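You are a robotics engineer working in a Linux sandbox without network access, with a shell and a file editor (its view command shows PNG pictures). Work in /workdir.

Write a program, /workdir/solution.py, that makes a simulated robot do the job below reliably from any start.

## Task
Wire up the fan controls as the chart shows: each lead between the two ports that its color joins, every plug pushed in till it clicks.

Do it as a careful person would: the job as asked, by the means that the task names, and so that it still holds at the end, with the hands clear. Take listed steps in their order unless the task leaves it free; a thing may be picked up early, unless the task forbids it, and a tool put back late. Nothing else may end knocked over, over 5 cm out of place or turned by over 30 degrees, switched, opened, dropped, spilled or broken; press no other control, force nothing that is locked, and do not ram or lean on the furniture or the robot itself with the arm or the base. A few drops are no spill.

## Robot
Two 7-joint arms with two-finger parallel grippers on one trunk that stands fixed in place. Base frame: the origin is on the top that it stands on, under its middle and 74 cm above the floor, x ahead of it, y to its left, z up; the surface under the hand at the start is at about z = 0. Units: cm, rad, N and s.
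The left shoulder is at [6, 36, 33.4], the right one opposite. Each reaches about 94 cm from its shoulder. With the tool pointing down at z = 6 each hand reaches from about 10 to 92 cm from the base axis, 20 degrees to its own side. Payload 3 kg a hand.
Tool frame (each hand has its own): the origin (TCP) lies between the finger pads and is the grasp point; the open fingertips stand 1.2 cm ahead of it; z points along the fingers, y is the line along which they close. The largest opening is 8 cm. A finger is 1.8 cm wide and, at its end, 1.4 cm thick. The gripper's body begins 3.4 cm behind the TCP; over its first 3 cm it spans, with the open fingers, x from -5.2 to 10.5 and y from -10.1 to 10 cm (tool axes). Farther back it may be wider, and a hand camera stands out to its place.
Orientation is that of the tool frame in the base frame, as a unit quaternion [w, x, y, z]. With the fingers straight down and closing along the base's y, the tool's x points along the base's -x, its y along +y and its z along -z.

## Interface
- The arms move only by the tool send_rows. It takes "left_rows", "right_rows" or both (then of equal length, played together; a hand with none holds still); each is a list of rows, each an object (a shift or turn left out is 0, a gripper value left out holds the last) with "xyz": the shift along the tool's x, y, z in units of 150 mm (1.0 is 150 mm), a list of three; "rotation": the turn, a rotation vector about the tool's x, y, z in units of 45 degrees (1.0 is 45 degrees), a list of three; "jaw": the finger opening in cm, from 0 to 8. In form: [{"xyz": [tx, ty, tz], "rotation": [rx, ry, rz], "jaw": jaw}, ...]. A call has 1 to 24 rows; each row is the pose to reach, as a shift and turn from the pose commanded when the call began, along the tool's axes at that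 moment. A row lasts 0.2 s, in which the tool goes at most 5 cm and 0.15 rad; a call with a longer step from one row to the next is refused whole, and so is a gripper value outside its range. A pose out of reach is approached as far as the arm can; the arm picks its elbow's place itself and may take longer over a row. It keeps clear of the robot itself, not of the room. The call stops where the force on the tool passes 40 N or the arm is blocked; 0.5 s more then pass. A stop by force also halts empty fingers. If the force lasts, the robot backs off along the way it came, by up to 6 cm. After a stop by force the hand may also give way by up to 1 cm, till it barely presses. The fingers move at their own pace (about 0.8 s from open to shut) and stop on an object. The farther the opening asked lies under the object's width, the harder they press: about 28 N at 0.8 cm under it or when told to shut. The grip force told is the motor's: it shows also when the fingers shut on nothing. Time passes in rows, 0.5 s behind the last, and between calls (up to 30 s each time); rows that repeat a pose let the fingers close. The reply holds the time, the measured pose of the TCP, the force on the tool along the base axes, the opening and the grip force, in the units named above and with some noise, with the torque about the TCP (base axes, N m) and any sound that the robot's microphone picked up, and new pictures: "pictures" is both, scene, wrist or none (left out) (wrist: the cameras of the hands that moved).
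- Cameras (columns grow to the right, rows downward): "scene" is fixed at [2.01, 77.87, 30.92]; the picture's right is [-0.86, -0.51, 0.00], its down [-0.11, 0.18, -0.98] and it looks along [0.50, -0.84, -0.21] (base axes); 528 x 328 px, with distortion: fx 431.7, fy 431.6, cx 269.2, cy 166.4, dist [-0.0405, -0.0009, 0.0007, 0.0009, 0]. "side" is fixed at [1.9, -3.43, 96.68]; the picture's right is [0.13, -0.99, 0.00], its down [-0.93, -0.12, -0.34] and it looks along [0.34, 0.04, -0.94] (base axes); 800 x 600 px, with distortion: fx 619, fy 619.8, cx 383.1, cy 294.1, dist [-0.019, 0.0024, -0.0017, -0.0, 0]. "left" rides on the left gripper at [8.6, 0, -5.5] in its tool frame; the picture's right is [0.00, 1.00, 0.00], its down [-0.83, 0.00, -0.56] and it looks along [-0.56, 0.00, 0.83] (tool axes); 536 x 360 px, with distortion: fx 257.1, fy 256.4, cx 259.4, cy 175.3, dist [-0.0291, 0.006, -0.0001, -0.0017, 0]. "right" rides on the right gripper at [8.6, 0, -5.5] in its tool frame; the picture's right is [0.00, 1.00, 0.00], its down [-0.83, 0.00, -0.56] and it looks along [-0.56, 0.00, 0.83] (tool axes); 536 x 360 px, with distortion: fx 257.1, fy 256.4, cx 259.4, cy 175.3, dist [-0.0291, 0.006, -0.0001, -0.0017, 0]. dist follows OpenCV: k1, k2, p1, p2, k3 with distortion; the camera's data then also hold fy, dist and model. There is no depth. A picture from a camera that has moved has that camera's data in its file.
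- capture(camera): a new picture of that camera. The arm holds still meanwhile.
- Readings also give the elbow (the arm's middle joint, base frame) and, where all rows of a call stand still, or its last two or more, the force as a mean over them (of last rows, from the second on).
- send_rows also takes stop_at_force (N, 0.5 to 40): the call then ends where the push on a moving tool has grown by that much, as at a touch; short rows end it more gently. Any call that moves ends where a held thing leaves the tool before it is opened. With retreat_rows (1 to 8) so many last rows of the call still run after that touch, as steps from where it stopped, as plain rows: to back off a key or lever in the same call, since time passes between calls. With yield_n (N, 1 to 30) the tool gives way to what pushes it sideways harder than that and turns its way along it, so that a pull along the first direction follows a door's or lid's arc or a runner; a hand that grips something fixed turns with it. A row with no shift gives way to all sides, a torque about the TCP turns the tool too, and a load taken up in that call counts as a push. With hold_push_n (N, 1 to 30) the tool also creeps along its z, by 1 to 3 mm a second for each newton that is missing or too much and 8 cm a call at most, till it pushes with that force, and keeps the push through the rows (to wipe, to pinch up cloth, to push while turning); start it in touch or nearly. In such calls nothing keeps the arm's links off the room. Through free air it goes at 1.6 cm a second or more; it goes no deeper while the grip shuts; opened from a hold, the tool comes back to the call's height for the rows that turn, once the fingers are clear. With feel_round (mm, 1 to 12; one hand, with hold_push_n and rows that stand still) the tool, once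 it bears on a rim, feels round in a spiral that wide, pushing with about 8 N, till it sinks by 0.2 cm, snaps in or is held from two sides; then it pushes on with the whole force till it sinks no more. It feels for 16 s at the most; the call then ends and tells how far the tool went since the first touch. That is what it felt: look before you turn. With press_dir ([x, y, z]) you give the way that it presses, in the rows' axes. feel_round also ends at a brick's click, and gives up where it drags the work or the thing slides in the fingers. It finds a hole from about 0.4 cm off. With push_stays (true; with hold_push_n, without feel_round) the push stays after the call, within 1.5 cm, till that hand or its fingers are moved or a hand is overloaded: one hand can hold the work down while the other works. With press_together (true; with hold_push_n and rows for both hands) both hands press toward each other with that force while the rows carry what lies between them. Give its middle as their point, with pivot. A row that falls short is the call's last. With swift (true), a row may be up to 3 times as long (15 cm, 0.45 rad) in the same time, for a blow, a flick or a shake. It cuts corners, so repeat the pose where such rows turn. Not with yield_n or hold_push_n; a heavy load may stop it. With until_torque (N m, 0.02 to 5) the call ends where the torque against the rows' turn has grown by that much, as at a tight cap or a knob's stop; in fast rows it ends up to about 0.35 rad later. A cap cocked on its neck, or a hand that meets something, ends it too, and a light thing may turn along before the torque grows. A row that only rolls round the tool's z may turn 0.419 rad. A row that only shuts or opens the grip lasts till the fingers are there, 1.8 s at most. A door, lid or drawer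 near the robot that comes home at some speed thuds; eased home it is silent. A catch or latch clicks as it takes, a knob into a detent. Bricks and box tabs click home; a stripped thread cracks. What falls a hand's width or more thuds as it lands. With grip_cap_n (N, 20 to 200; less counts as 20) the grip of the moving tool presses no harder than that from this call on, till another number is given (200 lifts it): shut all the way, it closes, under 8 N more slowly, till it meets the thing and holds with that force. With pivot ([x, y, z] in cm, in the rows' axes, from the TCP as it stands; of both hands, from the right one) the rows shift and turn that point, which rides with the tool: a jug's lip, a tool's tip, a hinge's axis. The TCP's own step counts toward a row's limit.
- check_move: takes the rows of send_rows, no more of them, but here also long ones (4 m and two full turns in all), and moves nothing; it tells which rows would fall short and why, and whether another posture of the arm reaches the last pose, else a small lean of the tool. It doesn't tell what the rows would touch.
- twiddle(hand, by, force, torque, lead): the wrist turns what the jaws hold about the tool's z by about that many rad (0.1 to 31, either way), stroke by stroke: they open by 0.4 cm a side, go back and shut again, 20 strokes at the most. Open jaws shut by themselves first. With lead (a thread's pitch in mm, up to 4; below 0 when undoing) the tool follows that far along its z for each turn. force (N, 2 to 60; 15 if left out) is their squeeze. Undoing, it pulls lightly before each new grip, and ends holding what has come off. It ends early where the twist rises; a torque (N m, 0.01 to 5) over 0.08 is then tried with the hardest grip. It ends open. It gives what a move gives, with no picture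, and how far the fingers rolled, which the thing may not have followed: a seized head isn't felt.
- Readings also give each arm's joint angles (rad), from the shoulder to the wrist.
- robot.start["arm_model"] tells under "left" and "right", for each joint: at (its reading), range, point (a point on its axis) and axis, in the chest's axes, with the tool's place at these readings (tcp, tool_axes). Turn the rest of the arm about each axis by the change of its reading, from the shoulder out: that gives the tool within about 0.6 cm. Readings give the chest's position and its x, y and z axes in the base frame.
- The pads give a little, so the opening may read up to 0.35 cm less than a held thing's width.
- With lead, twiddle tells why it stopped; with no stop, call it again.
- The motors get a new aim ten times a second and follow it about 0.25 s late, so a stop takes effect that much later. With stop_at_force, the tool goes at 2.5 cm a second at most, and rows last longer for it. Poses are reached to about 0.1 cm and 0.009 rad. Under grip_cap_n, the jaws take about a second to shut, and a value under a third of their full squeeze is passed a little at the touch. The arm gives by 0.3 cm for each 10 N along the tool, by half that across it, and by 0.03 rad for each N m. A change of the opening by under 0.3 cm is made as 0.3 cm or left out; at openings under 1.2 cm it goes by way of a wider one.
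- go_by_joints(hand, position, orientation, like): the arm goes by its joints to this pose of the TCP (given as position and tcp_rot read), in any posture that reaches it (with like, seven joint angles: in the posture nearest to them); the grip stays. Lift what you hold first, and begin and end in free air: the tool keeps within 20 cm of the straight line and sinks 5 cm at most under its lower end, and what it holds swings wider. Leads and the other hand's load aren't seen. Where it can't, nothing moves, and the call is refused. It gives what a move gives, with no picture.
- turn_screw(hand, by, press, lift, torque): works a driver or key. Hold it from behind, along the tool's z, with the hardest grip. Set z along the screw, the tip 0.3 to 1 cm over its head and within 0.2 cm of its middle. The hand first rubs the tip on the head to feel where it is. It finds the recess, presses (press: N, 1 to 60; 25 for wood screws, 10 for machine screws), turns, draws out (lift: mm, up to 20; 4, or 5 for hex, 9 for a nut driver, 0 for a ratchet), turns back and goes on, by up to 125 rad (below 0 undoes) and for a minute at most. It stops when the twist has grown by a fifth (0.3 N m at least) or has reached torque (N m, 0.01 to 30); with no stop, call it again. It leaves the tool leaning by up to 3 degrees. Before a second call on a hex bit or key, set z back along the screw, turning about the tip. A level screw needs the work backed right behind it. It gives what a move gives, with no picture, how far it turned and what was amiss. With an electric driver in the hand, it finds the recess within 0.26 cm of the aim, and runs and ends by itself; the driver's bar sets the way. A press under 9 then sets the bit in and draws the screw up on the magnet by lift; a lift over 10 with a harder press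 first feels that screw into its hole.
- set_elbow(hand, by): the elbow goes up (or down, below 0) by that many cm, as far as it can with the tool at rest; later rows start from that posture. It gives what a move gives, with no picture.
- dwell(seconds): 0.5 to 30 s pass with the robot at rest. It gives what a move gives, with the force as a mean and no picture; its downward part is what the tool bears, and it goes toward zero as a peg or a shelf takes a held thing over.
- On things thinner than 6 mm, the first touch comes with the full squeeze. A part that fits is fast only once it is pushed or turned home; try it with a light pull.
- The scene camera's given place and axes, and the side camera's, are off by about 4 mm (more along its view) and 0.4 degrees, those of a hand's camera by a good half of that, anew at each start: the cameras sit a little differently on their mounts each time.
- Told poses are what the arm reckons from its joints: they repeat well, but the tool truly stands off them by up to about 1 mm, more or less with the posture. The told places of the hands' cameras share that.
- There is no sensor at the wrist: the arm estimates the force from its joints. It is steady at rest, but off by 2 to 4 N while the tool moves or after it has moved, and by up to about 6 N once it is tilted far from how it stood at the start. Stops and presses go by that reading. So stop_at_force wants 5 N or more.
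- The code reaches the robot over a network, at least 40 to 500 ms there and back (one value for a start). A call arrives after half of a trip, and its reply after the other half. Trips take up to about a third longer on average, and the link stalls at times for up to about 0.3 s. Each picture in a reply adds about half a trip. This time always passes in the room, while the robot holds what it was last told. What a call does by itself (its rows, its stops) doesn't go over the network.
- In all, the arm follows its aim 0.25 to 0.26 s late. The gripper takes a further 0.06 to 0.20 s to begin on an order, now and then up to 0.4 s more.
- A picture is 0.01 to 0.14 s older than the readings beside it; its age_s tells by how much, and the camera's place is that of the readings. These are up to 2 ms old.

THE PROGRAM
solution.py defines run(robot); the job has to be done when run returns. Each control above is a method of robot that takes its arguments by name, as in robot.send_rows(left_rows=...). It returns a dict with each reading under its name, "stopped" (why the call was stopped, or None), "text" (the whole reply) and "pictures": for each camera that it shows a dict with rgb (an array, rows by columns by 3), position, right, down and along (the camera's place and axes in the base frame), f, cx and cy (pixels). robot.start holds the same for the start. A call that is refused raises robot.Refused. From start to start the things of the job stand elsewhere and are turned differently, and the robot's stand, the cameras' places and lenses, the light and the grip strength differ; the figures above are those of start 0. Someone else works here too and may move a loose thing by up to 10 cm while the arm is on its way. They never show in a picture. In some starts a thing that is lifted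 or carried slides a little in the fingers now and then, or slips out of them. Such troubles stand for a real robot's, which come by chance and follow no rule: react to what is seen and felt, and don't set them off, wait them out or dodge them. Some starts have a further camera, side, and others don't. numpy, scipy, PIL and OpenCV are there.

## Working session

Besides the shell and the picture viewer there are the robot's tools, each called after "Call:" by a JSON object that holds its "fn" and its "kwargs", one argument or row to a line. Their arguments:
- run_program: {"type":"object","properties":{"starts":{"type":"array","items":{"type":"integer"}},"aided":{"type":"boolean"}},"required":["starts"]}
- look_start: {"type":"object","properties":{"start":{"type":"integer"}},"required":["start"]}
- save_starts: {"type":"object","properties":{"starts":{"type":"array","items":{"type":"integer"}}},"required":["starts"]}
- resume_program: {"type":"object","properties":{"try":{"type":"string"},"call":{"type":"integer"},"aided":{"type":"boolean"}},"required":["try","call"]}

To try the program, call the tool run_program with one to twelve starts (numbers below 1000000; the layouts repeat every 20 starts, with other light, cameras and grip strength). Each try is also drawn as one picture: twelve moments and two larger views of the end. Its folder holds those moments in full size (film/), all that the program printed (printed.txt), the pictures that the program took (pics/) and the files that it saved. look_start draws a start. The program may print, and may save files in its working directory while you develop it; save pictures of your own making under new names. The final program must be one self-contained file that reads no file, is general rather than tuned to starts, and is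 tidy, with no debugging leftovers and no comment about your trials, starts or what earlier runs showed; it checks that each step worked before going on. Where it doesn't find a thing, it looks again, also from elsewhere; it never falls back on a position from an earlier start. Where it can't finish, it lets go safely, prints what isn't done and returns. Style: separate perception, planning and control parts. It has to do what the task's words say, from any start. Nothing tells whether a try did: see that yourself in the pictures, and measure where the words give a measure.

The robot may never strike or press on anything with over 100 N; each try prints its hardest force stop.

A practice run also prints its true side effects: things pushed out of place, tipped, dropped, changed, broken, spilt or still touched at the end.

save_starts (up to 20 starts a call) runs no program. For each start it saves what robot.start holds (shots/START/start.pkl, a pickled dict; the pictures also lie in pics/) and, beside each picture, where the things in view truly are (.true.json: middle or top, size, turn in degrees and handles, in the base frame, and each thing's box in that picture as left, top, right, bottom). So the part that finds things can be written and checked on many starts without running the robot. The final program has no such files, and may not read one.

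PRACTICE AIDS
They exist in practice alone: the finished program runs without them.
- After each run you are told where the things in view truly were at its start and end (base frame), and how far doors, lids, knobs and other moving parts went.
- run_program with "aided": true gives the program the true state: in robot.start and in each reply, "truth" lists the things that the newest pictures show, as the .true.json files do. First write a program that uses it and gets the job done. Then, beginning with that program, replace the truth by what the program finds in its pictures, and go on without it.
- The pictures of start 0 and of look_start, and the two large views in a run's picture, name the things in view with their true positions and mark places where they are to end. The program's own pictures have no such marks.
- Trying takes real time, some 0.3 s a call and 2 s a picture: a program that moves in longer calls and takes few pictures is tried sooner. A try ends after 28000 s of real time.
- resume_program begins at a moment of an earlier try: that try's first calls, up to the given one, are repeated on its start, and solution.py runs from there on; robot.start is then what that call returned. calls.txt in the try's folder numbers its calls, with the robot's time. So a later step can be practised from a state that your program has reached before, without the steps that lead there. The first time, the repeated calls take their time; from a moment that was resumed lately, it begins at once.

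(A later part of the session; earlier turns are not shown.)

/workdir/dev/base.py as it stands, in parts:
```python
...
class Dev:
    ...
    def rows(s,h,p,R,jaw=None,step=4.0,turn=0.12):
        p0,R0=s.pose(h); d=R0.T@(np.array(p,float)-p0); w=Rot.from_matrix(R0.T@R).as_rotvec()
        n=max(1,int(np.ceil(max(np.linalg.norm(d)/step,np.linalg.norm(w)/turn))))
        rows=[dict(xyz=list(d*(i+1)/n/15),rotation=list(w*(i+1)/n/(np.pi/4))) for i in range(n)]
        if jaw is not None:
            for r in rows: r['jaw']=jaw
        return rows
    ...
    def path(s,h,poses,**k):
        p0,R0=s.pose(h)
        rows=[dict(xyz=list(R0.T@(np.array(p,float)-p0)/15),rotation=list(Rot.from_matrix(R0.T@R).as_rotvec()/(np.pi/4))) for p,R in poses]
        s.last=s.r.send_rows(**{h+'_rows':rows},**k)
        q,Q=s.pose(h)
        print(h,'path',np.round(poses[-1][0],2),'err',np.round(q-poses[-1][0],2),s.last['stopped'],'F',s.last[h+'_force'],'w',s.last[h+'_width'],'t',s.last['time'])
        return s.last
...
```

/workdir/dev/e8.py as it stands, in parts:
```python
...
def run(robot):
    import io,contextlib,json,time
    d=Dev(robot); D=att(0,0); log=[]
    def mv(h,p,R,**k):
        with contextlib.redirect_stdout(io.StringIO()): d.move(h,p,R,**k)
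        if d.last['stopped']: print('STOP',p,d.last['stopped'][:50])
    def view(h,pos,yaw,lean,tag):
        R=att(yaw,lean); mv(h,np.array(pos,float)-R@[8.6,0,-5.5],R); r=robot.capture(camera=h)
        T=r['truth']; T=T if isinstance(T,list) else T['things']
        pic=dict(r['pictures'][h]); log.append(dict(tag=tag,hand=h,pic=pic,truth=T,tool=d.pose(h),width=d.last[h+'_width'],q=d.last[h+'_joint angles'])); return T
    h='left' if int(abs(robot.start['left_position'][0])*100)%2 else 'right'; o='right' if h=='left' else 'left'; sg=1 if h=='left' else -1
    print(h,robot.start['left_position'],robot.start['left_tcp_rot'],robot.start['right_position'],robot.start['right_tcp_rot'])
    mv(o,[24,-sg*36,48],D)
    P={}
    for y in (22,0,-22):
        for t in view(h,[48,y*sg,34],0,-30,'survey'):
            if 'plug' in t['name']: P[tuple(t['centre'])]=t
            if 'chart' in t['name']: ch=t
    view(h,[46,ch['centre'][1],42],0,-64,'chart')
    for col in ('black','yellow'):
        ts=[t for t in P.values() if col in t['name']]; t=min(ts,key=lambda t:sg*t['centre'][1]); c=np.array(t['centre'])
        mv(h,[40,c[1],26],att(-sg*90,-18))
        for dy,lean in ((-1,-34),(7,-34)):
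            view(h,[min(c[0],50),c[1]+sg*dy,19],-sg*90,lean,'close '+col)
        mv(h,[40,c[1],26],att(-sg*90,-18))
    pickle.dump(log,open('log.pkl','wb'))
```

Call:
{"fn": "run_program", "kwargs": {
  "starts": [1,2,3,4,5,6,9,11,14,16,18,19],
  "aided": true
}}

```text
start 1: the program ran to its end; ended at 23 s after 21 calls; force stops 0; side effects: none; picture: runs/010_start1/film.png
truly, at the start (base frame, cm): blue lead middle [40.0, -6.1, 0.3]; blue plug middle [34.6, 11.1, 0.6], turned -168.0 degrees; blue plug middle [46.2, -23.1, 0.6], turned 18.0 degrees; green lead middle [36.8, 8.8, 0.3]; green plug middle [34.6, 26.9, 0.6], turned -173.0 degrees; green plug middle [39.2, -9.2, 0.7], turned -3.0 degrees; red lead middle [41.2, -0.4, 0.4]; red plug middle [42.5, 17.7, 0.6], turned 176.0 degrees; red plug middle [40.6, -18.6, 0.6], turned -4.0 degrees; yellow lead middle [42.4, 5.7, 0.4]; yellow plug middle [39.9, 23.6, 0.6], turned -178.0 degrees; yellow plug middle [44.9, -12.2, 0.6], turned 4.0 degrees; black lead middle [52.4, -9.7, 0.4]; black plug middle [49.0, 8.1, 0.7], turned 10.0 degrees; black plug middle [55.3, -27.4, 0.6], turned -177.0 degrees; wiring chart middle [62.3, 4.7, 13.3], turned -88.0 degrees
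truly, at the end (base frame, cm): blue lead middle [40.0, -6.1, 0.3]; blue plug middle [34.6, 11.1, 0.6], turned -168.0 degrees; blue plug middle [46.2, -23.1, 0.6], turned 18.0 degrees; green lead middle [36.8, 8.8, 0.3]; green plug middle [34.6, 26.9, 0.6], turned -173.0 degrees; green plug middle [39.2, -9.2, 0.7], turned -3.0 degrees; red lead middle [41.2, -0.4, 0.4]; red plug middle [42.5, 17.7, 0.6], turned 176.0 degrees; red plug middle [40.6, -18.6, 0.6], turned -4.0 degrees; yellow lead middle [42.4, 5.7, 0.4]; yellow plug middle [39.9, 23.6, 0.6], turned -178.0 degrees; yellow plug middle [44.9, -12.2, 0.6], turned 4.0 degrees; black lead middle [52.4, -9.7, 0.4]; black plug middle [49.0, 8.1, 0.7], turned 10.0 degrees; black plug middle [55.3, -27.4, 0.6], turned -177.0 degrees; wiring chart middle [62.3, 4.7, 13.3], turned -88.0 degrees
left [54.45, 20.84, 26.14] [0.0, 0.0, 1.0, 0.0] [52.51, -26.94, 26.54] [0.001, 0.0, 1.0, 0.0]

start 2: the program ran to its end; ended at 28 s after 21 calls; force stops 0; side effects: none; picture: runs/010_start2/film.png
truly, at the start (base frame, cm): blue lead middle [34.3, -2.7, 0.3]; blue plug middle [34.7, 15.5, 0.6], turned 178.0 degrees; blue plug middle [34.1, -20.9, 0.6], turned 0.0 degrees; green lead middle [38.8, -4.5, 0.3]; green plug middle [39.3, 13.7, 0.6], turned 178.0 degrees; green plug middle [38.3, -22.7, 0.6], turned -1.0 degrees; red lead middle [42.5, -4.0, 0.3]; red plug middle [42.6, 14.2, 0.6], turned 179.0 degrees; red plug middle [42.6, -22.2, 0.6], turned 1.0 degrees; yellow lead middle [45.0, 2.6, 0.3]; yellow plug middle [45.4, 20.7, 0.6], turned 178.0 degrees; yellow plug middle [44.7, -15.6, 0.6], turned 0.0 degrees; black lead middle [52.1, -6.5, 0.4]; black plug middle [48.4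, 11.2, 0.7], turned 12.0 degrees; black plug middle [55.3, -24.2, 0.6], turned -176.0 degrees; wiring chart middle [63.1, 4.2, 13.3], turned -91.0 degrees
truly, at the end (base frame, cm): blue lead middle [34.3, -2.7, 0.3]; blue plug middle [34.7, 15.5, 0.6], turned 178.0 degrees; blue plug middle [34.1, -20.9, 0.6], turned 0.0 degrees; green lead middle [38.8, -4.5, 0.3]; green plug middle [39.3, 13.7, 0.6], turned 178.0 degrees; green plug middle [38.3, -22.7, 0.6], turned -1.0 degrees; red lead middle [42.5, -4.0, 0.3]; red plug middle [42.6, 14.2, 0.6], turned 179.0 degrees; red plug middle [42.6, -22.2, 0.6], turned 1.0 degrees; yellow lead middle [45.0, 2.6, 0.3]; yellow plug middle [45.4, 20.7, 0.6], turned 178.0 degrees; yellow plug middle [44.7, -15.6, 0.6], turned 0.0 degrees; black lead middle [52.1, -6.5, 0.4]; black plug middle [48.4, 11.2, 0.7], turned 12.0 degrees; black plug middle [55.3, -24.2, 0.6], turned -176.0 degrees; wiring chart middle [63.1, 4.2, 13.3], turned -91.0 degrees
right [63.98, 16.02, 33.5] [0.0, -0.001, 1.0, 0.0] [51.1, -31.64, 35.42] [0.0, 0.0, 1.0, 0.0]

start 3: the program ran to its end; ended at 28 s after 21 calls; force stops 0; side effects: none; picture: runs/010_start3/film.png
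truly, at the start (base frame, cm): blue lead middle [33.1, 0.7, 0.3]; blue plug middle [34.3, 18.9, 0.7], turned 171.0 degrees; blue plug middle [31.9, -17.4, 0.7], turned 88.0 degrees; green lead middle [39.6, 9.3, 0.4]; green plug middle [40.2, 26.9, 0.6], turned 168.0 degrees; green plug middle [46.3, -6.9, 0.7], turned 32.0 degrees; red lead middle [42.0, 2.5, 0.3]; red plug middle [42.9, 20.7, 0.6], turned 176.0 degrees; red plug middle [41.1, -15.6, 0.6], turned -2.0 degrees; yellow lead middle [48.1, -7.4, 0.3]; yellow plug middle [44.1, 10.3, 0.6], turned -168.0 degrees; yellow plug middle [52.3, -25.0, 0.6], turned 13.0 degrees; black lead middle [48.5, -10.7, 0.4]; black plug middle [49.1, 7.4, 0.6], turned 178.0 degrees; black plug middle [48.3, -28.9, 0.6], turned 0.0 degrees; wiring chart middle [62.1, 8.1, 13.3], turned -90.0 degrees
truly, at the end (base frame, cm): blue lead middle [33.1, 0.7, 0.3]; blue plug middle [34.3, 18.9, 0.7], turned 171.0 degrees; blue plug middle [31.9, -17.4, 0.7], turned 88.0 degrees; green lead middle [39.6, 9.3, 0.4]; green plug middle [40.2, 26.9, 0.6], turned 168.0 degrees; green plug middle [46.3, -6.9, 0.7], turned 32.0 degrees; red lead middle [42.0, 2.5, 0.3]; red plug middle [42.9, 20.7, 0.6], turned 176.0 degrees; red plug middle [41.1, -15.6, 0.6], turned -2.0 degrees; yellow lead middle [48.1, -7.4, 0.3]; yellow plug middle [44.1, 10.3, 0.6], turned -168.0 degrees; yellow plug middle [52.3, -25.0, 0.6], turned 13.0 degrees; black lead middle [48.5, -10.7, 0.4]; black plug middle [49.1, 7.4, 0.6], turned 178.0 degrees; black plug middle [48.3, -28.9, 0.6], turned 0.0 degrees; wiring chart middle [62.1, 8.1, 13.3], turned -90.0 degrees
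right [50.88, 23.46, 26.23] [0.0, -0.001, 1.0, 0.0] [49.07, -26.86, 30.42] [0.0, -0.002, 1.0, -0.001]

start 4: the program ran to its end; ended at 30 s after 21 calls; force stops 0; side effects: none; picture: runs/010_start4/film.png
truly, at the start (base frame, cm): blue lead middle [33.4, 1.0, 0.3]; blue plug middle [32.6, 19.1, 0.6], turned -178.0 degrees; blue plug middle [34.3, -17.2, 0.6], turned 3.0 degrees; green lead middle [37.4, -0.9, 0.3]; green plug middle [38.0, 17.3, 0.7], turned -175.0 degrees; green plug middle [37.2, -19.0, 0.6], turned -1.0 degrees; red lead middle [38.7, 6.5, 0.3]; red plug middle [36.8, 24.5, 0.6], turned -175.0 degrees; red plug middle [40.9, -11.6, 0.6], turned 7.0 degrees; yellow lead middle [46.5, -8.5, 0.3]; yellow plug middle [46.0, 9.7, 0.6], turned -179.0 degrees; yellow plug middle [47.3, -26.6, 0.6], turned 3.0 degrees; black lead middle [48.5, 6.5, 0.3]; black plug middle [48.8, 24.7, 0.6], turned 179.0 degrees; black plug middle [48.3, -11.7, 0.6], turned 0.0 degrees; wiring chart middle [62.9, 6.8, 13.3], turned -93.0 degrees
truly, at the end (base frame, cm): blue lead middle [33.4, 1.0, 0.3]; blue plug middle [32.6, 19.1, 0.6], turned -178.0 degrees; blue plug middle [34.3, -17.2, 0.6], turned 3.0 degrees; green lead middle [37.4, -0.9, 0.3]; green plug middle [38.0, 17.3, 0.7], turned -175.0 degrees; green plug middle [37.2, -19.0, 0.6], turned -1.0 degrees; red lead middle [38.7, 6.5, 0.3]; red plug middle [36.8, 24.5, 0.6], turned -175.0 degrees; red plug middle [40.9, -11.6, 0.6], turned 7.0 degrees; yellow lead middle [46.5, -8.5, 0.3]; yellow plug middle [46.0, 9.7, 0.6], turned -179.0 degrees; yellow plug middle [47.3, -26.6, 0.6], turned 3.0 degrees; black lead middle [48.5, 6.5, 0.3]; black plug middle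 [48.8, 24.7, 0.6], turned 179.0 degrees; black plug middle [48.3, -11.7, 0.6], turned 0.0 degrees; wiring chart middle [62.9, 6.8, 13.3], turned -93.0 degrees
left [61.81, 20.13, 32.72] [0.0, 0.0, 1.0, 0.0] [49.05, -24.74, 29.21] [0.0, 0.0, 1.0, 0.0]

start 5: the program ran to its end; ended at 33 s after 21 calls; force stops 0; side effects: none; picture: runs/010_start5/film.png
truly, at the start (base frame, cm): blue lead middle [34.4, 3.8, 0.3]; blue plug middle [33.5, 21.9, 0.6], turned -178.0 degrees; blue plug middle [35.4, -14.4, 0.6], turned 3.0 degrees; green lead middle [38.6, 1.8, 0.3]; green plug middle [38.4, 20.0, 0.6], turned -180.0 degrees; green plug middle [38.8, -16.3, 0.6], turned 1.0 degrees; red lead middle [43.9, -6.6, 0.5]; red plug middle [43.4, 11.4, 0.6], turned 173.0 degrees; red plug middle [45.8, -24.6, 0.6], turned 1.0 degrees; yellow lead middle [45.4, 1.4, 0.4]; yellow plug middle [45.1, 19.3, 0.6], turned -167.0 degrees; yellow plug middle [41.9, -16.2, 0.6], turned -7.0 degrees; black lead middle [45.9, 9.0, 0.3]; black plug middle [43.5, 27.0, 0.6], turned -173.0 degrees; black plug middle [48.3, -9.0, 0.6], turned 8.0 degrees; wiring chart middle [62.2, 5.9, 13.3], turned -89.0 degrees
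truly, at the end (base frame, cm): blue lead middle [34.4, 3.8, 0.3]; blue plug middle [33.5, 21.9, 0.6], turned -178.0 degrees; blue plug middle [35.4, -14.4, 0.6], turned 3.0 degrees; green lead middle [38.6, 1.8, 0.3]; green plug middle [38.4, 20.0, 0.6], turned -180.0 degrees; green plug middle [38.8, -16.3, 0.6], turned 1.0 degrees; red lead middle [43.9, -6.6, 0.5]; red plug middle [43.4, 11.4, 0.6], turned 173.0 degrees; red plug middle [45.8, -24.6, 0.6], turned 1.0 degrees; yellow lead middle [45.4, 1.4, 0.4]; yellow plug middle [45.1, 19.3, 0.6], turned -167.0 degrees; yellow plug middle [41.9, -16.2, 0.6], turned -7.0 degrees; black lead middle [45.9, 9.0, 0.3]; black plug middle [43.5, 27.0, 0.6], turned -173.0 degrees; black plug middle [48.3, -9.0, 0.6], turned 8.0 degrees; wiring chart middle [62.2, 5.9, 13.3], turned -89.0 degrees
left [62.35, 29.95, 32.79] [0.0, 0.0, 1.0, 0.0] [51.75, -26.63, 34.63] [0.0, 0.0, 1.0, 0.0]

start 6: the program ran to its end; ended at 26 s after 21 calls; force stops 0; side effects: none; picture: runs/010_start6/film.png
truly, at the start (base frame, cm): blue lead middle [33.6, 3.8, 0.3]; blue plug middle [34.7, 22.0, 0.6], turned -3.0 degrees; blue plug middle [32.4, -14.3, 0.6], turned 176.0 degrees; green lead middle [34.6, -5.1, 0.3]; green plug middle [36.7, 12.9, 0.6], turned 169.0 degrees; green plug middle [32.9, -23.2, 0.6], turned -5.0 degrees; red lead middle [41.4, -1.4, 0.3]; red plug middle [42.0, 16.8, 0.6], turned 178.0 degrees; red plug middle [41.0, -19.6, 0.6], turned -1.0 degrees; yellow lead middle [40.4, 11.9, 0.4]; yellow plug middle [41.8, 29.6, 0.6], turned 169.0 degrees; yellow plug middle [46.2, -4.7, 0.6], turned 36.0 degrees; black lead middle [47.1, -10.1, 0.3]; black plug middle [49.4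, 7.9, 0.6], turned 173.0 degrees; black plug middle [45.0, -28.2, 0.6], turned -6.0 degrees; wiring chart middle [62.7, 13.5, 13.3], turned -92.0 degrees
truly, at the end (base frame, cm): blue lead middle [33.6, 3.8, 0.3]; blue plug middle [34.7, 22.0, 0.6], turned -3.0 degrees; blue plug middle [32.4, -14.3, 0.6], turned 176.0 degrees; green lead middle [34.6, -5.1, 0.3]; green plug middle [36.7, 12.9, 0.6], turned 169.0 degrees; green plug middle [32.9, -23.2, 0.6], turned -5.0 degrees; red lead middle [41.4, -1.4, 0.3]; red plug middle [42.0, 16.8, 0.6], turned 178.0 degrees; red plug middle [41.0, -19.6, 0.6], turned -1.0 degrees; yellow lead middle [40.4, 11.9, 0.4]; yellow plug middle [41.8, 29.6, 0.6], turned 169.0 degrees; yellow plug middle [46.2, -4.7, 0.6], turned 36.0 degrees; black lead middle [47.1, -10.1, 0.3]; black plug middle [49.4, 7.9, 0.6], turned 173.0 degrees; black plug middle [45.0, -28.2, 0.6], turned -6.0 degrees; wiring chart middle [62.7, 13.5, 13.3], turned -92.0 degrees
left [62.83, 23.23, 31.54] [0.0, -0.001, 1.0, 0.001] [58.77, -26.66, 29.22] [0.0, 0.0, 1.0, 0.0]

start 9: the program ran to its end; ended at 24 s after 21 calls; force stops 0; side effects: none; picture: runs/010_start9/film.png
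truly, at the start (base frame, cm): blue lead middle [34.8, 0.8, 0.3]; blue plug middle [35.2, 19.0, 0.6], turned 0.0 degrees; blue plug middle [34.5, -17.3, 0.6], turned 178.0 degrees; green lead middle [38.6, 1.3, 0.3]; green plug middle [40.6, 19.3, 0.6], turned 168.0 degrees; green plug middle [38.4, -16.8, 0.6], turned 1.0 degrees; red lead middle [39.0, 9.0, 0.8]; red plug middle [35.4, 26.3, 0.8], turned -164.0 degrees; red plug middle [42.3, -8.4, 0.6], turned 0.0 degrees; yellow lead middle [45.7, 7.5, 0.3]; yellow plug middle [46.0, 25.7, 0.6], turned 179.0 degrees; yellow plug middle [45.7, -10.7, 0.6], turned 0.0 degrees; black lead middle [49.3, 2.9, 0.3]; black plug middle [49.6, 21.0, 0.6], turned 179.0 degrees; black plug middle [49.2, -15.3, 0.6], turned 0.0 degrees; wiring chart middle [63.0, -1.0, 13.3], turned -87.0 degrees
truly, at the end (base frame, cm): blue lead middle [34.8, 0.8, 0.3]; blue plug middle [35.2, 19.0, 0.6], turned 0.0 degrees; blue plug middle [34.5, -17.3, 0.6], turned 178.0 degrees; green lead middle [38.6, 1.3, 0.3]; green plug middle [40.6, 19.3, 0.6], turned 168.0 degrees; green plug middle [38.4, -16.8, 0.6], turned 1.0 degrees; red lead middle [39.0, 9.0, 0.8]; red plug middle [35.4, 26.3, 0.8], turned -164.0 degrees; red plug middle [42.3, -8.4, 0.6], turned 0.0 degrees; yellow lead middle [45.7, 7.5, 0.3]; yellow plug middle [46.0, 25.7, 0.6], turned 179.0 degrees; yellow plug middle [45.7, -10.7, 0.6], turned 0.0 degrees; black lead middle [49.3, 2.9, 0.3]; black plug middle [49.6, 21.0, 0.6], turned 179.0 degrees; black plug middle [49.2, -15.3, 0.6], turned 0.0 degrees; wiring chart middle [63.0, -1.0, 13.3], turned -87.0 degrees
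right [52.64, 23.72, 31.91] [0.0, 0.0, 1.0, 0.0] [49.77, -16.83, 35.26] [-0.001, 0.0, 1.0, 0.0]

start 11: the program ran to its end; ended at 26 s after 21 calls; force stops 0; side effects: none; picture: runs/010_start11/film.png
truly, at the start (base frame, cm): blue lead middle [34.5, 3.6, 0.3]; blue plug middle [33.4, 21.8, 0.6], turned -177.0 degrees; blue plug middle [35.6, -14.5, 0.6], turned 4.0 degrees; green lead middle [38.0, 5.2, 0.3]; green plug middle [37.5, 23.4, 0.6], turned -179.0 degrees; green plug middle [38.7, -12.9, 0.6], turned 2.0 degrees; red lead middle [42.1, 4.5, 0.3]; red plug middle [41.4, 22.7, 0.6], turned -178.0 degrees; red plug middle [43.0, -13.6, 0.6], turned 3.0 degrees; yellow lead middle [49.4, -3.4, 0.4]; yellow plug middle [45.8, 12.7, 0.6], turned 164.0 degrees; yellow plug middle [60.7, -17.0, 0.8], turned 18.0 degrees; black lead middle [50.6, 3.4, 0.4]; black plug middle [49.2, 21.4, 0.6], turned 15.0 degrees; black plug middle [50.1, -14.8, 0.7], turned -174.0 degrees; wiring chart middle [63.5, 6.6, 13.3], turned -88.0 degrees
truly, at the end (base frame, cm): blue lead middle [34.5, 3.6, 0.3]; blue plug middle [33.4, 21.8, 0.6], turned -177.0 degrees; blue plug middle [35.6, -14.5, 0.6], turned 4.0 degrees; green lead middle [38.0, 5.2, 0.3]; green plug middle [37.5, 23.4, 0.6], turned -179.0 degrees; green plug middle [38.7, -12.9, 0.6], turned 2.0 degrees; red lead middle [42.1, 4.5, 0.3]; red plug middle [41.4, 22.7, 0.6], turned -178.0 degrees; red plug middle [43.0, -13.6, 0.6], turned 3.0 degrees; yellow lead middle [49.4, -3.4, 0.4]; yellow plug middle [45.8, 12.7, 0.6], turned 164.0 degrees; yellow plug middle [60.7, -17.0, 0.8], turned 18.0 degrees; black lead middle [50.6, 3.4, 0.4]; black plug middle [49.2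, 21.4, 0.6], turned 15.0 degrees; black plug middle [50.1, -14.8, 0.7], turned -174.0 degrees; wiring chart middle [63.5, 6.6, 13.3], turned -88.0 degrees
right [51.86, 23.51, 33.77] [0.0, -0.001, 1.0, 0.0] [62.88, -24.58, 28.18] [0.0, 0.0, 1.0, 0.0]

start 14: the program ran to its end; ended at 28 s after 21 calls; force stops 0; side effects: none; picture: runs/010_start14/film.png
truly, at the start (base frame, cm): blue lead middle [33.5, 2.7, 0.3]; blue plug middle [34.3, 20.8, 0.6], turned 177.0 degrees; blue plug middle [32.7, -15.5, 0.6], turned -2.0 degrees; green lead middle [37.5, -12.0, 2.0]; green plug middle [22.2, -4.6, 4.0], turned 79.0 degrees; green plug middle [46.2, -26.6, 0.7], turned 15.0 degrees; red lead middle [40.9, 2.8, 0.3]; red plug middle [38.8, 20.8, 0.6], turned 7.0 degrees; red plug middle [41.4, -15.3, 0.7], turned 178.0 degrees; yellow lead middle [46.2, 2.6, 0.3]; yellow plug middle [46.5, 20.8, 0.6], turned 179.0 degrees; yellow plug middle [46.0, -15.6, 0.6], turned -1.0 degrees; black lead middle [49.7, 1.0, 0.3]; black plug middle [49.8, 19.2, 0.6], turned 179.0 degrees; black plug middle [49.8, -17.2, 0.6], turned 1.0 degrees; wiring chart middle [62.7, 7.9, 13.3], turned -88.0 degrees
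truly, at the end (base frame, cm): blue lead middle [33.5, 2.7, 0.3]; blue plug middle [34.3, 20.8, 0.6], turned 177.0 degrees; blue plug middle [32.7, -15.5, 0.6], turned -2.0 degrees; green lead middle [37.5, -12.0, 2.0]; green plug middle [22.2, -4.6, 4.0], turned 79.0 degrees; green plug middle [46.2, -26.6, 0.7], turned 15.0 degrees; red lead middle [40.9, 2.8, 0.3]; red plug middle [38.8, 20.8, 0.6], turned 7.0 degrees; red plug middle [41.4, -15.3, 0.7], turned 178.0 degrees; yellow lead middle [46.2, 2.6, 0.3]; yellow plug middle [46.5, 20.8, 0.6], turned 179.0 degrees; yellow plug middle [46.0, -15.6, 0.6], turned -1.0 degrees; black lead middle [49.7, 1.0, 0.3]; black plug middle [49.8, 19.2, 0.6], turned 179.0 degrees; black plug middle [49.8, -17.2, 0.6], turned 1.0 degrees; wiring chart middle [62.7, 7.9, 13.3], turned -88.0 degrees
right [61.62, 26.89, 33.45] [0.0, 0.0, 1.0, 0.0] [49.02, -26.99, 25.83] [0.0, -0.001, 1.0, -0.001]

start 16: the program ran to its end; ended at 31 s after 21 calls; force stops 0; side effects: none; picture: runs/010_start16/film.png
truly, at the start (base frame, cm): blue lead middle [33.4, 8.3, 0.3]; blue plug middle [34.3, 26.4, 0.6], turned 177.0 degrees; blue plug middle [32.6, -9.9, 0.6], turned -2.0 degrees; green lead middle [35.6, -1.0, 0.3]; green plug middle [38.0, 17.0, 0.6], turned 172.0 degrees; green plug middle [33.3, -19.1, 0.6], turned -7.0 degrees; red lead middle [42.1, 2.6, 0.3]; red plug middle [41.8, 20.8, 0.6], turned -179.0 degrees; red plug middle [42.5, -15.6, 0.6], turned 1.0 degrees; yellow lead middle [46.7, -7.5, 0.3]; yellow plug middle [43.8, 10.4, 0.6], turned -171.0 degrees; yellow plug middle [49.8, -25.5, 0.6], turned 10.0 degrees; black lead middle [46.6, 4.5, 0.4]; black plug middle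 [46.6, 22.7, 0.6], turned -178.0 degrees; black plug middle [44.1, -13.3, 0.7], turned -28.0 degrees; wiring chart middle [62.1, 7.5, 13.3], turned -90.0 degrees
truly, at the end (base frame, cm): blue lead middle [33.4, 8.3, 0.3]; blue plug middle [34.3, 26.4, 0.6], turned 177.0 degrees; blue plug middle [32.6, -9.9, 0.6], turned -2.0 degrees; green lead middle [35.6, -1.0, 0.3]; green plug middle [38.0, 17.0, 0.6], turned 172.0 degrees; green plug middle [33.3, -19.1, 0.6], turned -7.0 degrees; red lead middle [42.1, 2.6, 0.3]; red plug middle [41.8, 20.8, 0.6], turned -179.0 degrees; red plug middle [42.5, -15.6, 0.6], turned 1.0 degrees; yellow lead middle [46.7, -7.5, 0.3]; yellow plug middle [43.8, 10.4, 0.6], turned -171.0 degrees; yellow plug middle [49.8, -25.5, 0.6], turned 10.0 degrees; black lead middle [46.6, 4.5, 0.4]; black plug middle [46.6, 22.7, 0.6], turned -178.0 degrees; black plug middle [44.1, -13.3, 0.7], turned -28.0 degrees; wiring chart middle [62.1, 7.5, 13.3], turned -90.0 degrees
right [56.36, 26.47, 30.54] [0.001, 0.0, 1.0, 0.0] [49.81, -22.27, 27.56] [0.0, 0.0, 1.0, 0.0]

start 18: the program ran to its end; ended at 28 s after 21 calls; force stops 0; side effects: none; picture: runs/010_start18/film.png
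truly, at the start (base frame, cm): blue lead middle [33.9, 3.5, 0.3]; blue plug middle [35.1, 19.6, 0.6], turned 148.0 degrees; blue plug middle [33.9, -13.1, 0.6], turned -25.0 degrees; green lead middle [37.9, -0.7, 0.3]; green plug middle [38.2, 17.5, 0.6], turned 178.0 degrees; green plug middle [37.5, -18.8, 0.6], turned 0.0 degrees; red lead middle [34.5, 11.6, 0.7]; red plug middle [33.7, 29.6, 0.6], turned -177.0 degrees; red plug middle [32.1, -6.0, 0.7], turned -24.0 degrees; yellow lead middle [43.0, 8.3, 0.3]; yellow plug middle [39.7, 26.2, 0.6], turned -170.0 degrees; yellow plug middle [46.4, -9.5, 0.6], turned 11.0 degrees; black lead middle [50.6, -2.4, 0.3]; black plug middle [49.1, 15.7, 0.6], turned -176.0 degrees; black plug middle [52.2, -20.5, 0.6], turned 5.0 degrees; wiring chart middle [63.0, 10.6, 13.3], turned -88.0 degrees
truly, at the end (base frame, cm): blue lead middle [33.9, 3.5, 0.3]; blue plug middle [35.1, 19.6, 0.6], turned 148.0 degrees; blue plug middle [33.9, -13.1, 0.6], turned -25.0 degrees; green lead middle [37.9, -0.7, 0.3]; green plug middle [38.2, 17.5, 0.6], turned 178.0 degrees; green plug middle [37.5, -18.8, 0.6], turned 0.0 degrees; red lead middle [34.5, 11.6, 0.7]; red plug middle [33.7, 29.6, 0.6], turned -177.0 degrees; red plug middle [32.1, -6.0, 0.7], turned -24.0 degrees; yellow lead middle [43.0, 8.3, 0.3]; yellow plug middle [39.7, 26.2, 0.6], turned -170.0 degrees; yellow plug middle [46.4, -9.5, 0.6], turned 11.0 degrees; black lead middle [50.6, -2.4, 0.3]; black plug middle [49.1, 15.7, 0.6], turned -176.0 degrees; black plug middle [52.2, -20.5, 0.6], turned 5.0 degrees; wiring chart middle [63.0, 10.6, 13.3], turned -88.0 degrees
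right [57.62, 17.14, 30.92] [0.0, -0.001, 1.0, 0.0] [60.23, -23.14, 30.09] [0.0, 0.0, 1.0, 0.001]

start 19: the program ran to its end; ended at 24 s after 21 calls; force stops 0; side effects: none; picture: runs/010_start19/film.png
truly, at the start (base frame, cm): blue lead middle [33.5, -5.4, 0.3]; blue plug middle [34.2, 12.8, 0.6], turned 177.0 degrees; blue plug middle [32.8, -23.5, 0.6], turned -2.0 degrees; green lead middle [38.7, -10.0, 0.3]; green plug middle [35.3, 7.9, 0.6], turned 15.0 degrees; green plug middle [40.5, -28.0, 0.6], turned -176.0 degrees; red lead middle [43.1, -9.0, 0.5]; red plug middle [42.9, 9.2, 0.7], turned -174.0 degrees; red plug middle [42.8, -27.2, 0.6], turned 1.0 degrees; yellow lead middle [44.0, -1.9, 0.3]; yellow plug middle [39.4, 15.5, 0.6], turned -166.0 degrees; yellow plug middle [44.5, -19.4, 0.6], turned -14.0 degrees; black lead middle [48.8, -1.5, 0.3]; black plug middle [49.6, 16.6, 0.6], turned 177.0 degrees; black plug middle [48.1, -19.7, 0.6], turned -2.0 degrees; wiring chart middle [63.4, -6.4, 13.3], turned -88.0 degrees
truly, at the end (base frame, cm): blue lead middle [33.5, -5.4, 0.3]; blue plug middle [34.2, 12.8, 0.6], turned 177.0 degrees; blue plug middle [32.8, -23.5, 0.6], turned -2.0 degrees; green lead middle [38.7, -10.0, 0.3]; green plug middle [35.3, 7.9, 0.6], turned 15.0 degrees; green plug middle [40.5, -28.0, 0.6], turned -176.0 degrees; red lead middle [43.1, -9.0, 0.5]; red plug middle [42.9, 9.2, 0.7], turned -174.0 degrees; red plug middle [42.8, -27.2, 0.6], turned 1.0 degrees; yellow lead middle [44.0, -1.9, 0.3]; yellow plug middle [39.4, 15.5, 0.6], turned -166.0 degrees; yellow plug middle [44.5, -19.4, 0.6], turned -14.0 degrees; black lead middle [48.8, -1.5, 0.3]; black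 plug middle [49.6, 16.6, 0.6], turned 177.0 degrees; black plug middle [48.1, -19.7, 0.6], turned -2.0 degrees; wiring chart middle [63.4, -6.4, 13.3], turned -88.0 degrees
left [54.57, 4.45, 28.71] [0.0, 0.0, 1.0, 0.0] [56.82, -38.37, 25.3] [0.0, 0.0, 1.0, 0.0]
```

```bash
cd /workdir; cat > dev/data.py <<'E'
import pickle,glob,numpy as np
def load(run='010'):
    out={}
    for f in sorted(glob.glob(f'/workdir/runs/{run}_start*/log.pkl'),key=lambda f:int(f.split('start')[1].split('/')[0])):
        out[int(f.split('start')[1].split('/')[0])]=pickle.load(open(f,'rb'))
    return out
E
cat > tmp/t.py <<'E'
import sys; sys.path.insert(0,'dev')
from data import *; import cv2
D=load(); rows=[]
for s in (1,3,5,11,14,19):
    rows.append(np.hstack([D[s][i]['pic']['rgb'][:,:,::-1] for i in (1,3,4)]))
cv2.imwrite('tmp/a.png',np.vstack(rows))
E
python tmp/t.py
```

```text
(no output)
```

View /workdir/tmp/a.png

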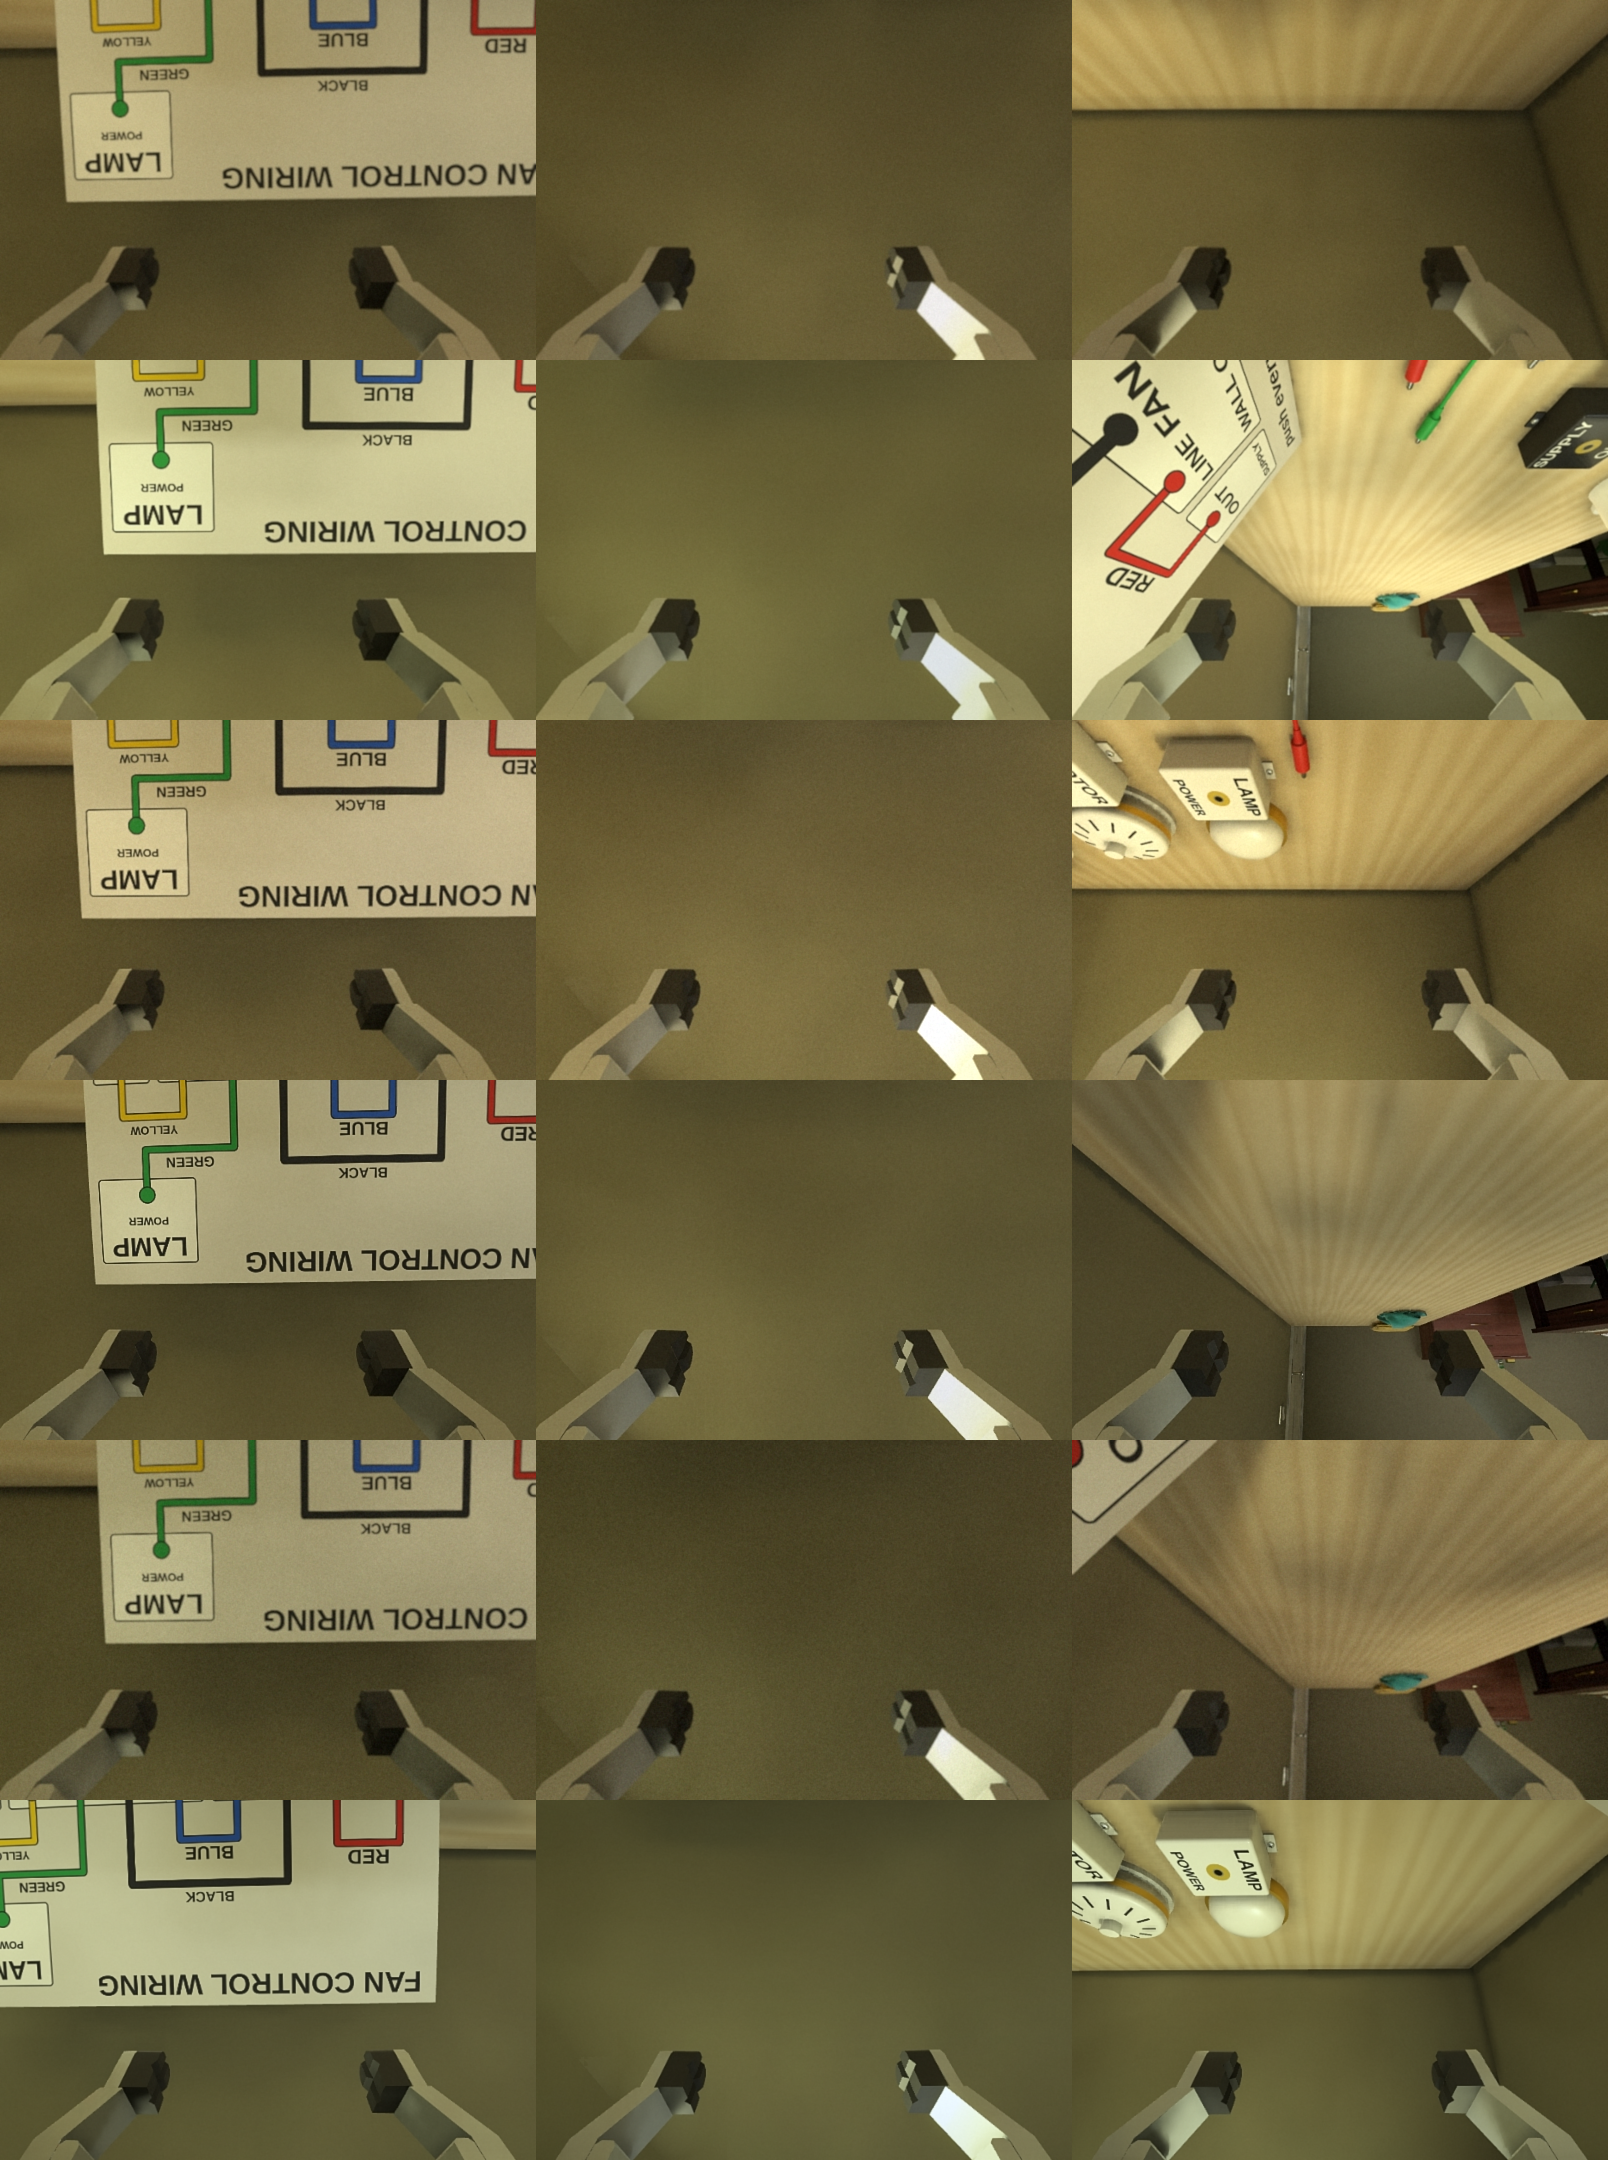

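```bash
cd /workdir; sed -i "s/view(h,\[48,y\*sg,34\],0,-30,'survey')/view(h,[44,y*sg,36],0,34,'survey')/; s/view(h,\[46,ch\['centre'\]\[1\],42\],0,-64,'chart')/view(h,[44,ch['centre'][1],38],0,0,'chart')/; s/((-1,-34),(7,-34))/((3,20),(10,10))/; s/c\[1\]+sg\*dy,19\]/c[1]+sg*dy,18]/; /print(h,robot.start/d" dev/e8.py; cat dev/base.py dev/e8.py > solution.py; rm -rf runs/010*; tail -16 solution.py
```

```text
        pic=dict(r['pictures'][h]); log.append(dict(tag=tag,hand=h,pic=pic,truth=T,tool=d.pose(h),width=d.last[h+'_width'],q=d.last[h+'_joint angles'])); return T
    h='left' if int(abs(robot.start['left_position'][0])*100)%2 else 'right'; o='right' if h=='left' else 'left'; sg=1 if h=='left' else -1
    mv(o,[24,-sg*36,48],D)
    P={}
    for y in (22,0,-22):
        for t in view(h,[44,y*sg,36],0,34,'survey'):
            if 'plug' in t['name']: P[tuple(t['centre'])]=t
            if 'chart' in t['name']: ch=t
    view(h,[44,ch['centre'][1],38],0,0,'chart')
    for col in ('black','yellow'):
        ts=[t for t in P.values() if col in t['name']]; t=min(ts,key=lambda t:sg*t['centre'][1]); c=np.array(t['centre'])
        mv(h,[40,c[1],26],att(-sg*90,-18))
        for dy,lean in ((3,20),(10,10)):
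            view(h,[min(c[0],50),c[1]+sg*dy,18],-sg*90,lean,'close '+col)
        mv(h,[40,c[1],26],att(-sg*90,-18))
    pickle.dump(log,open('log.pkl','wb'))
```

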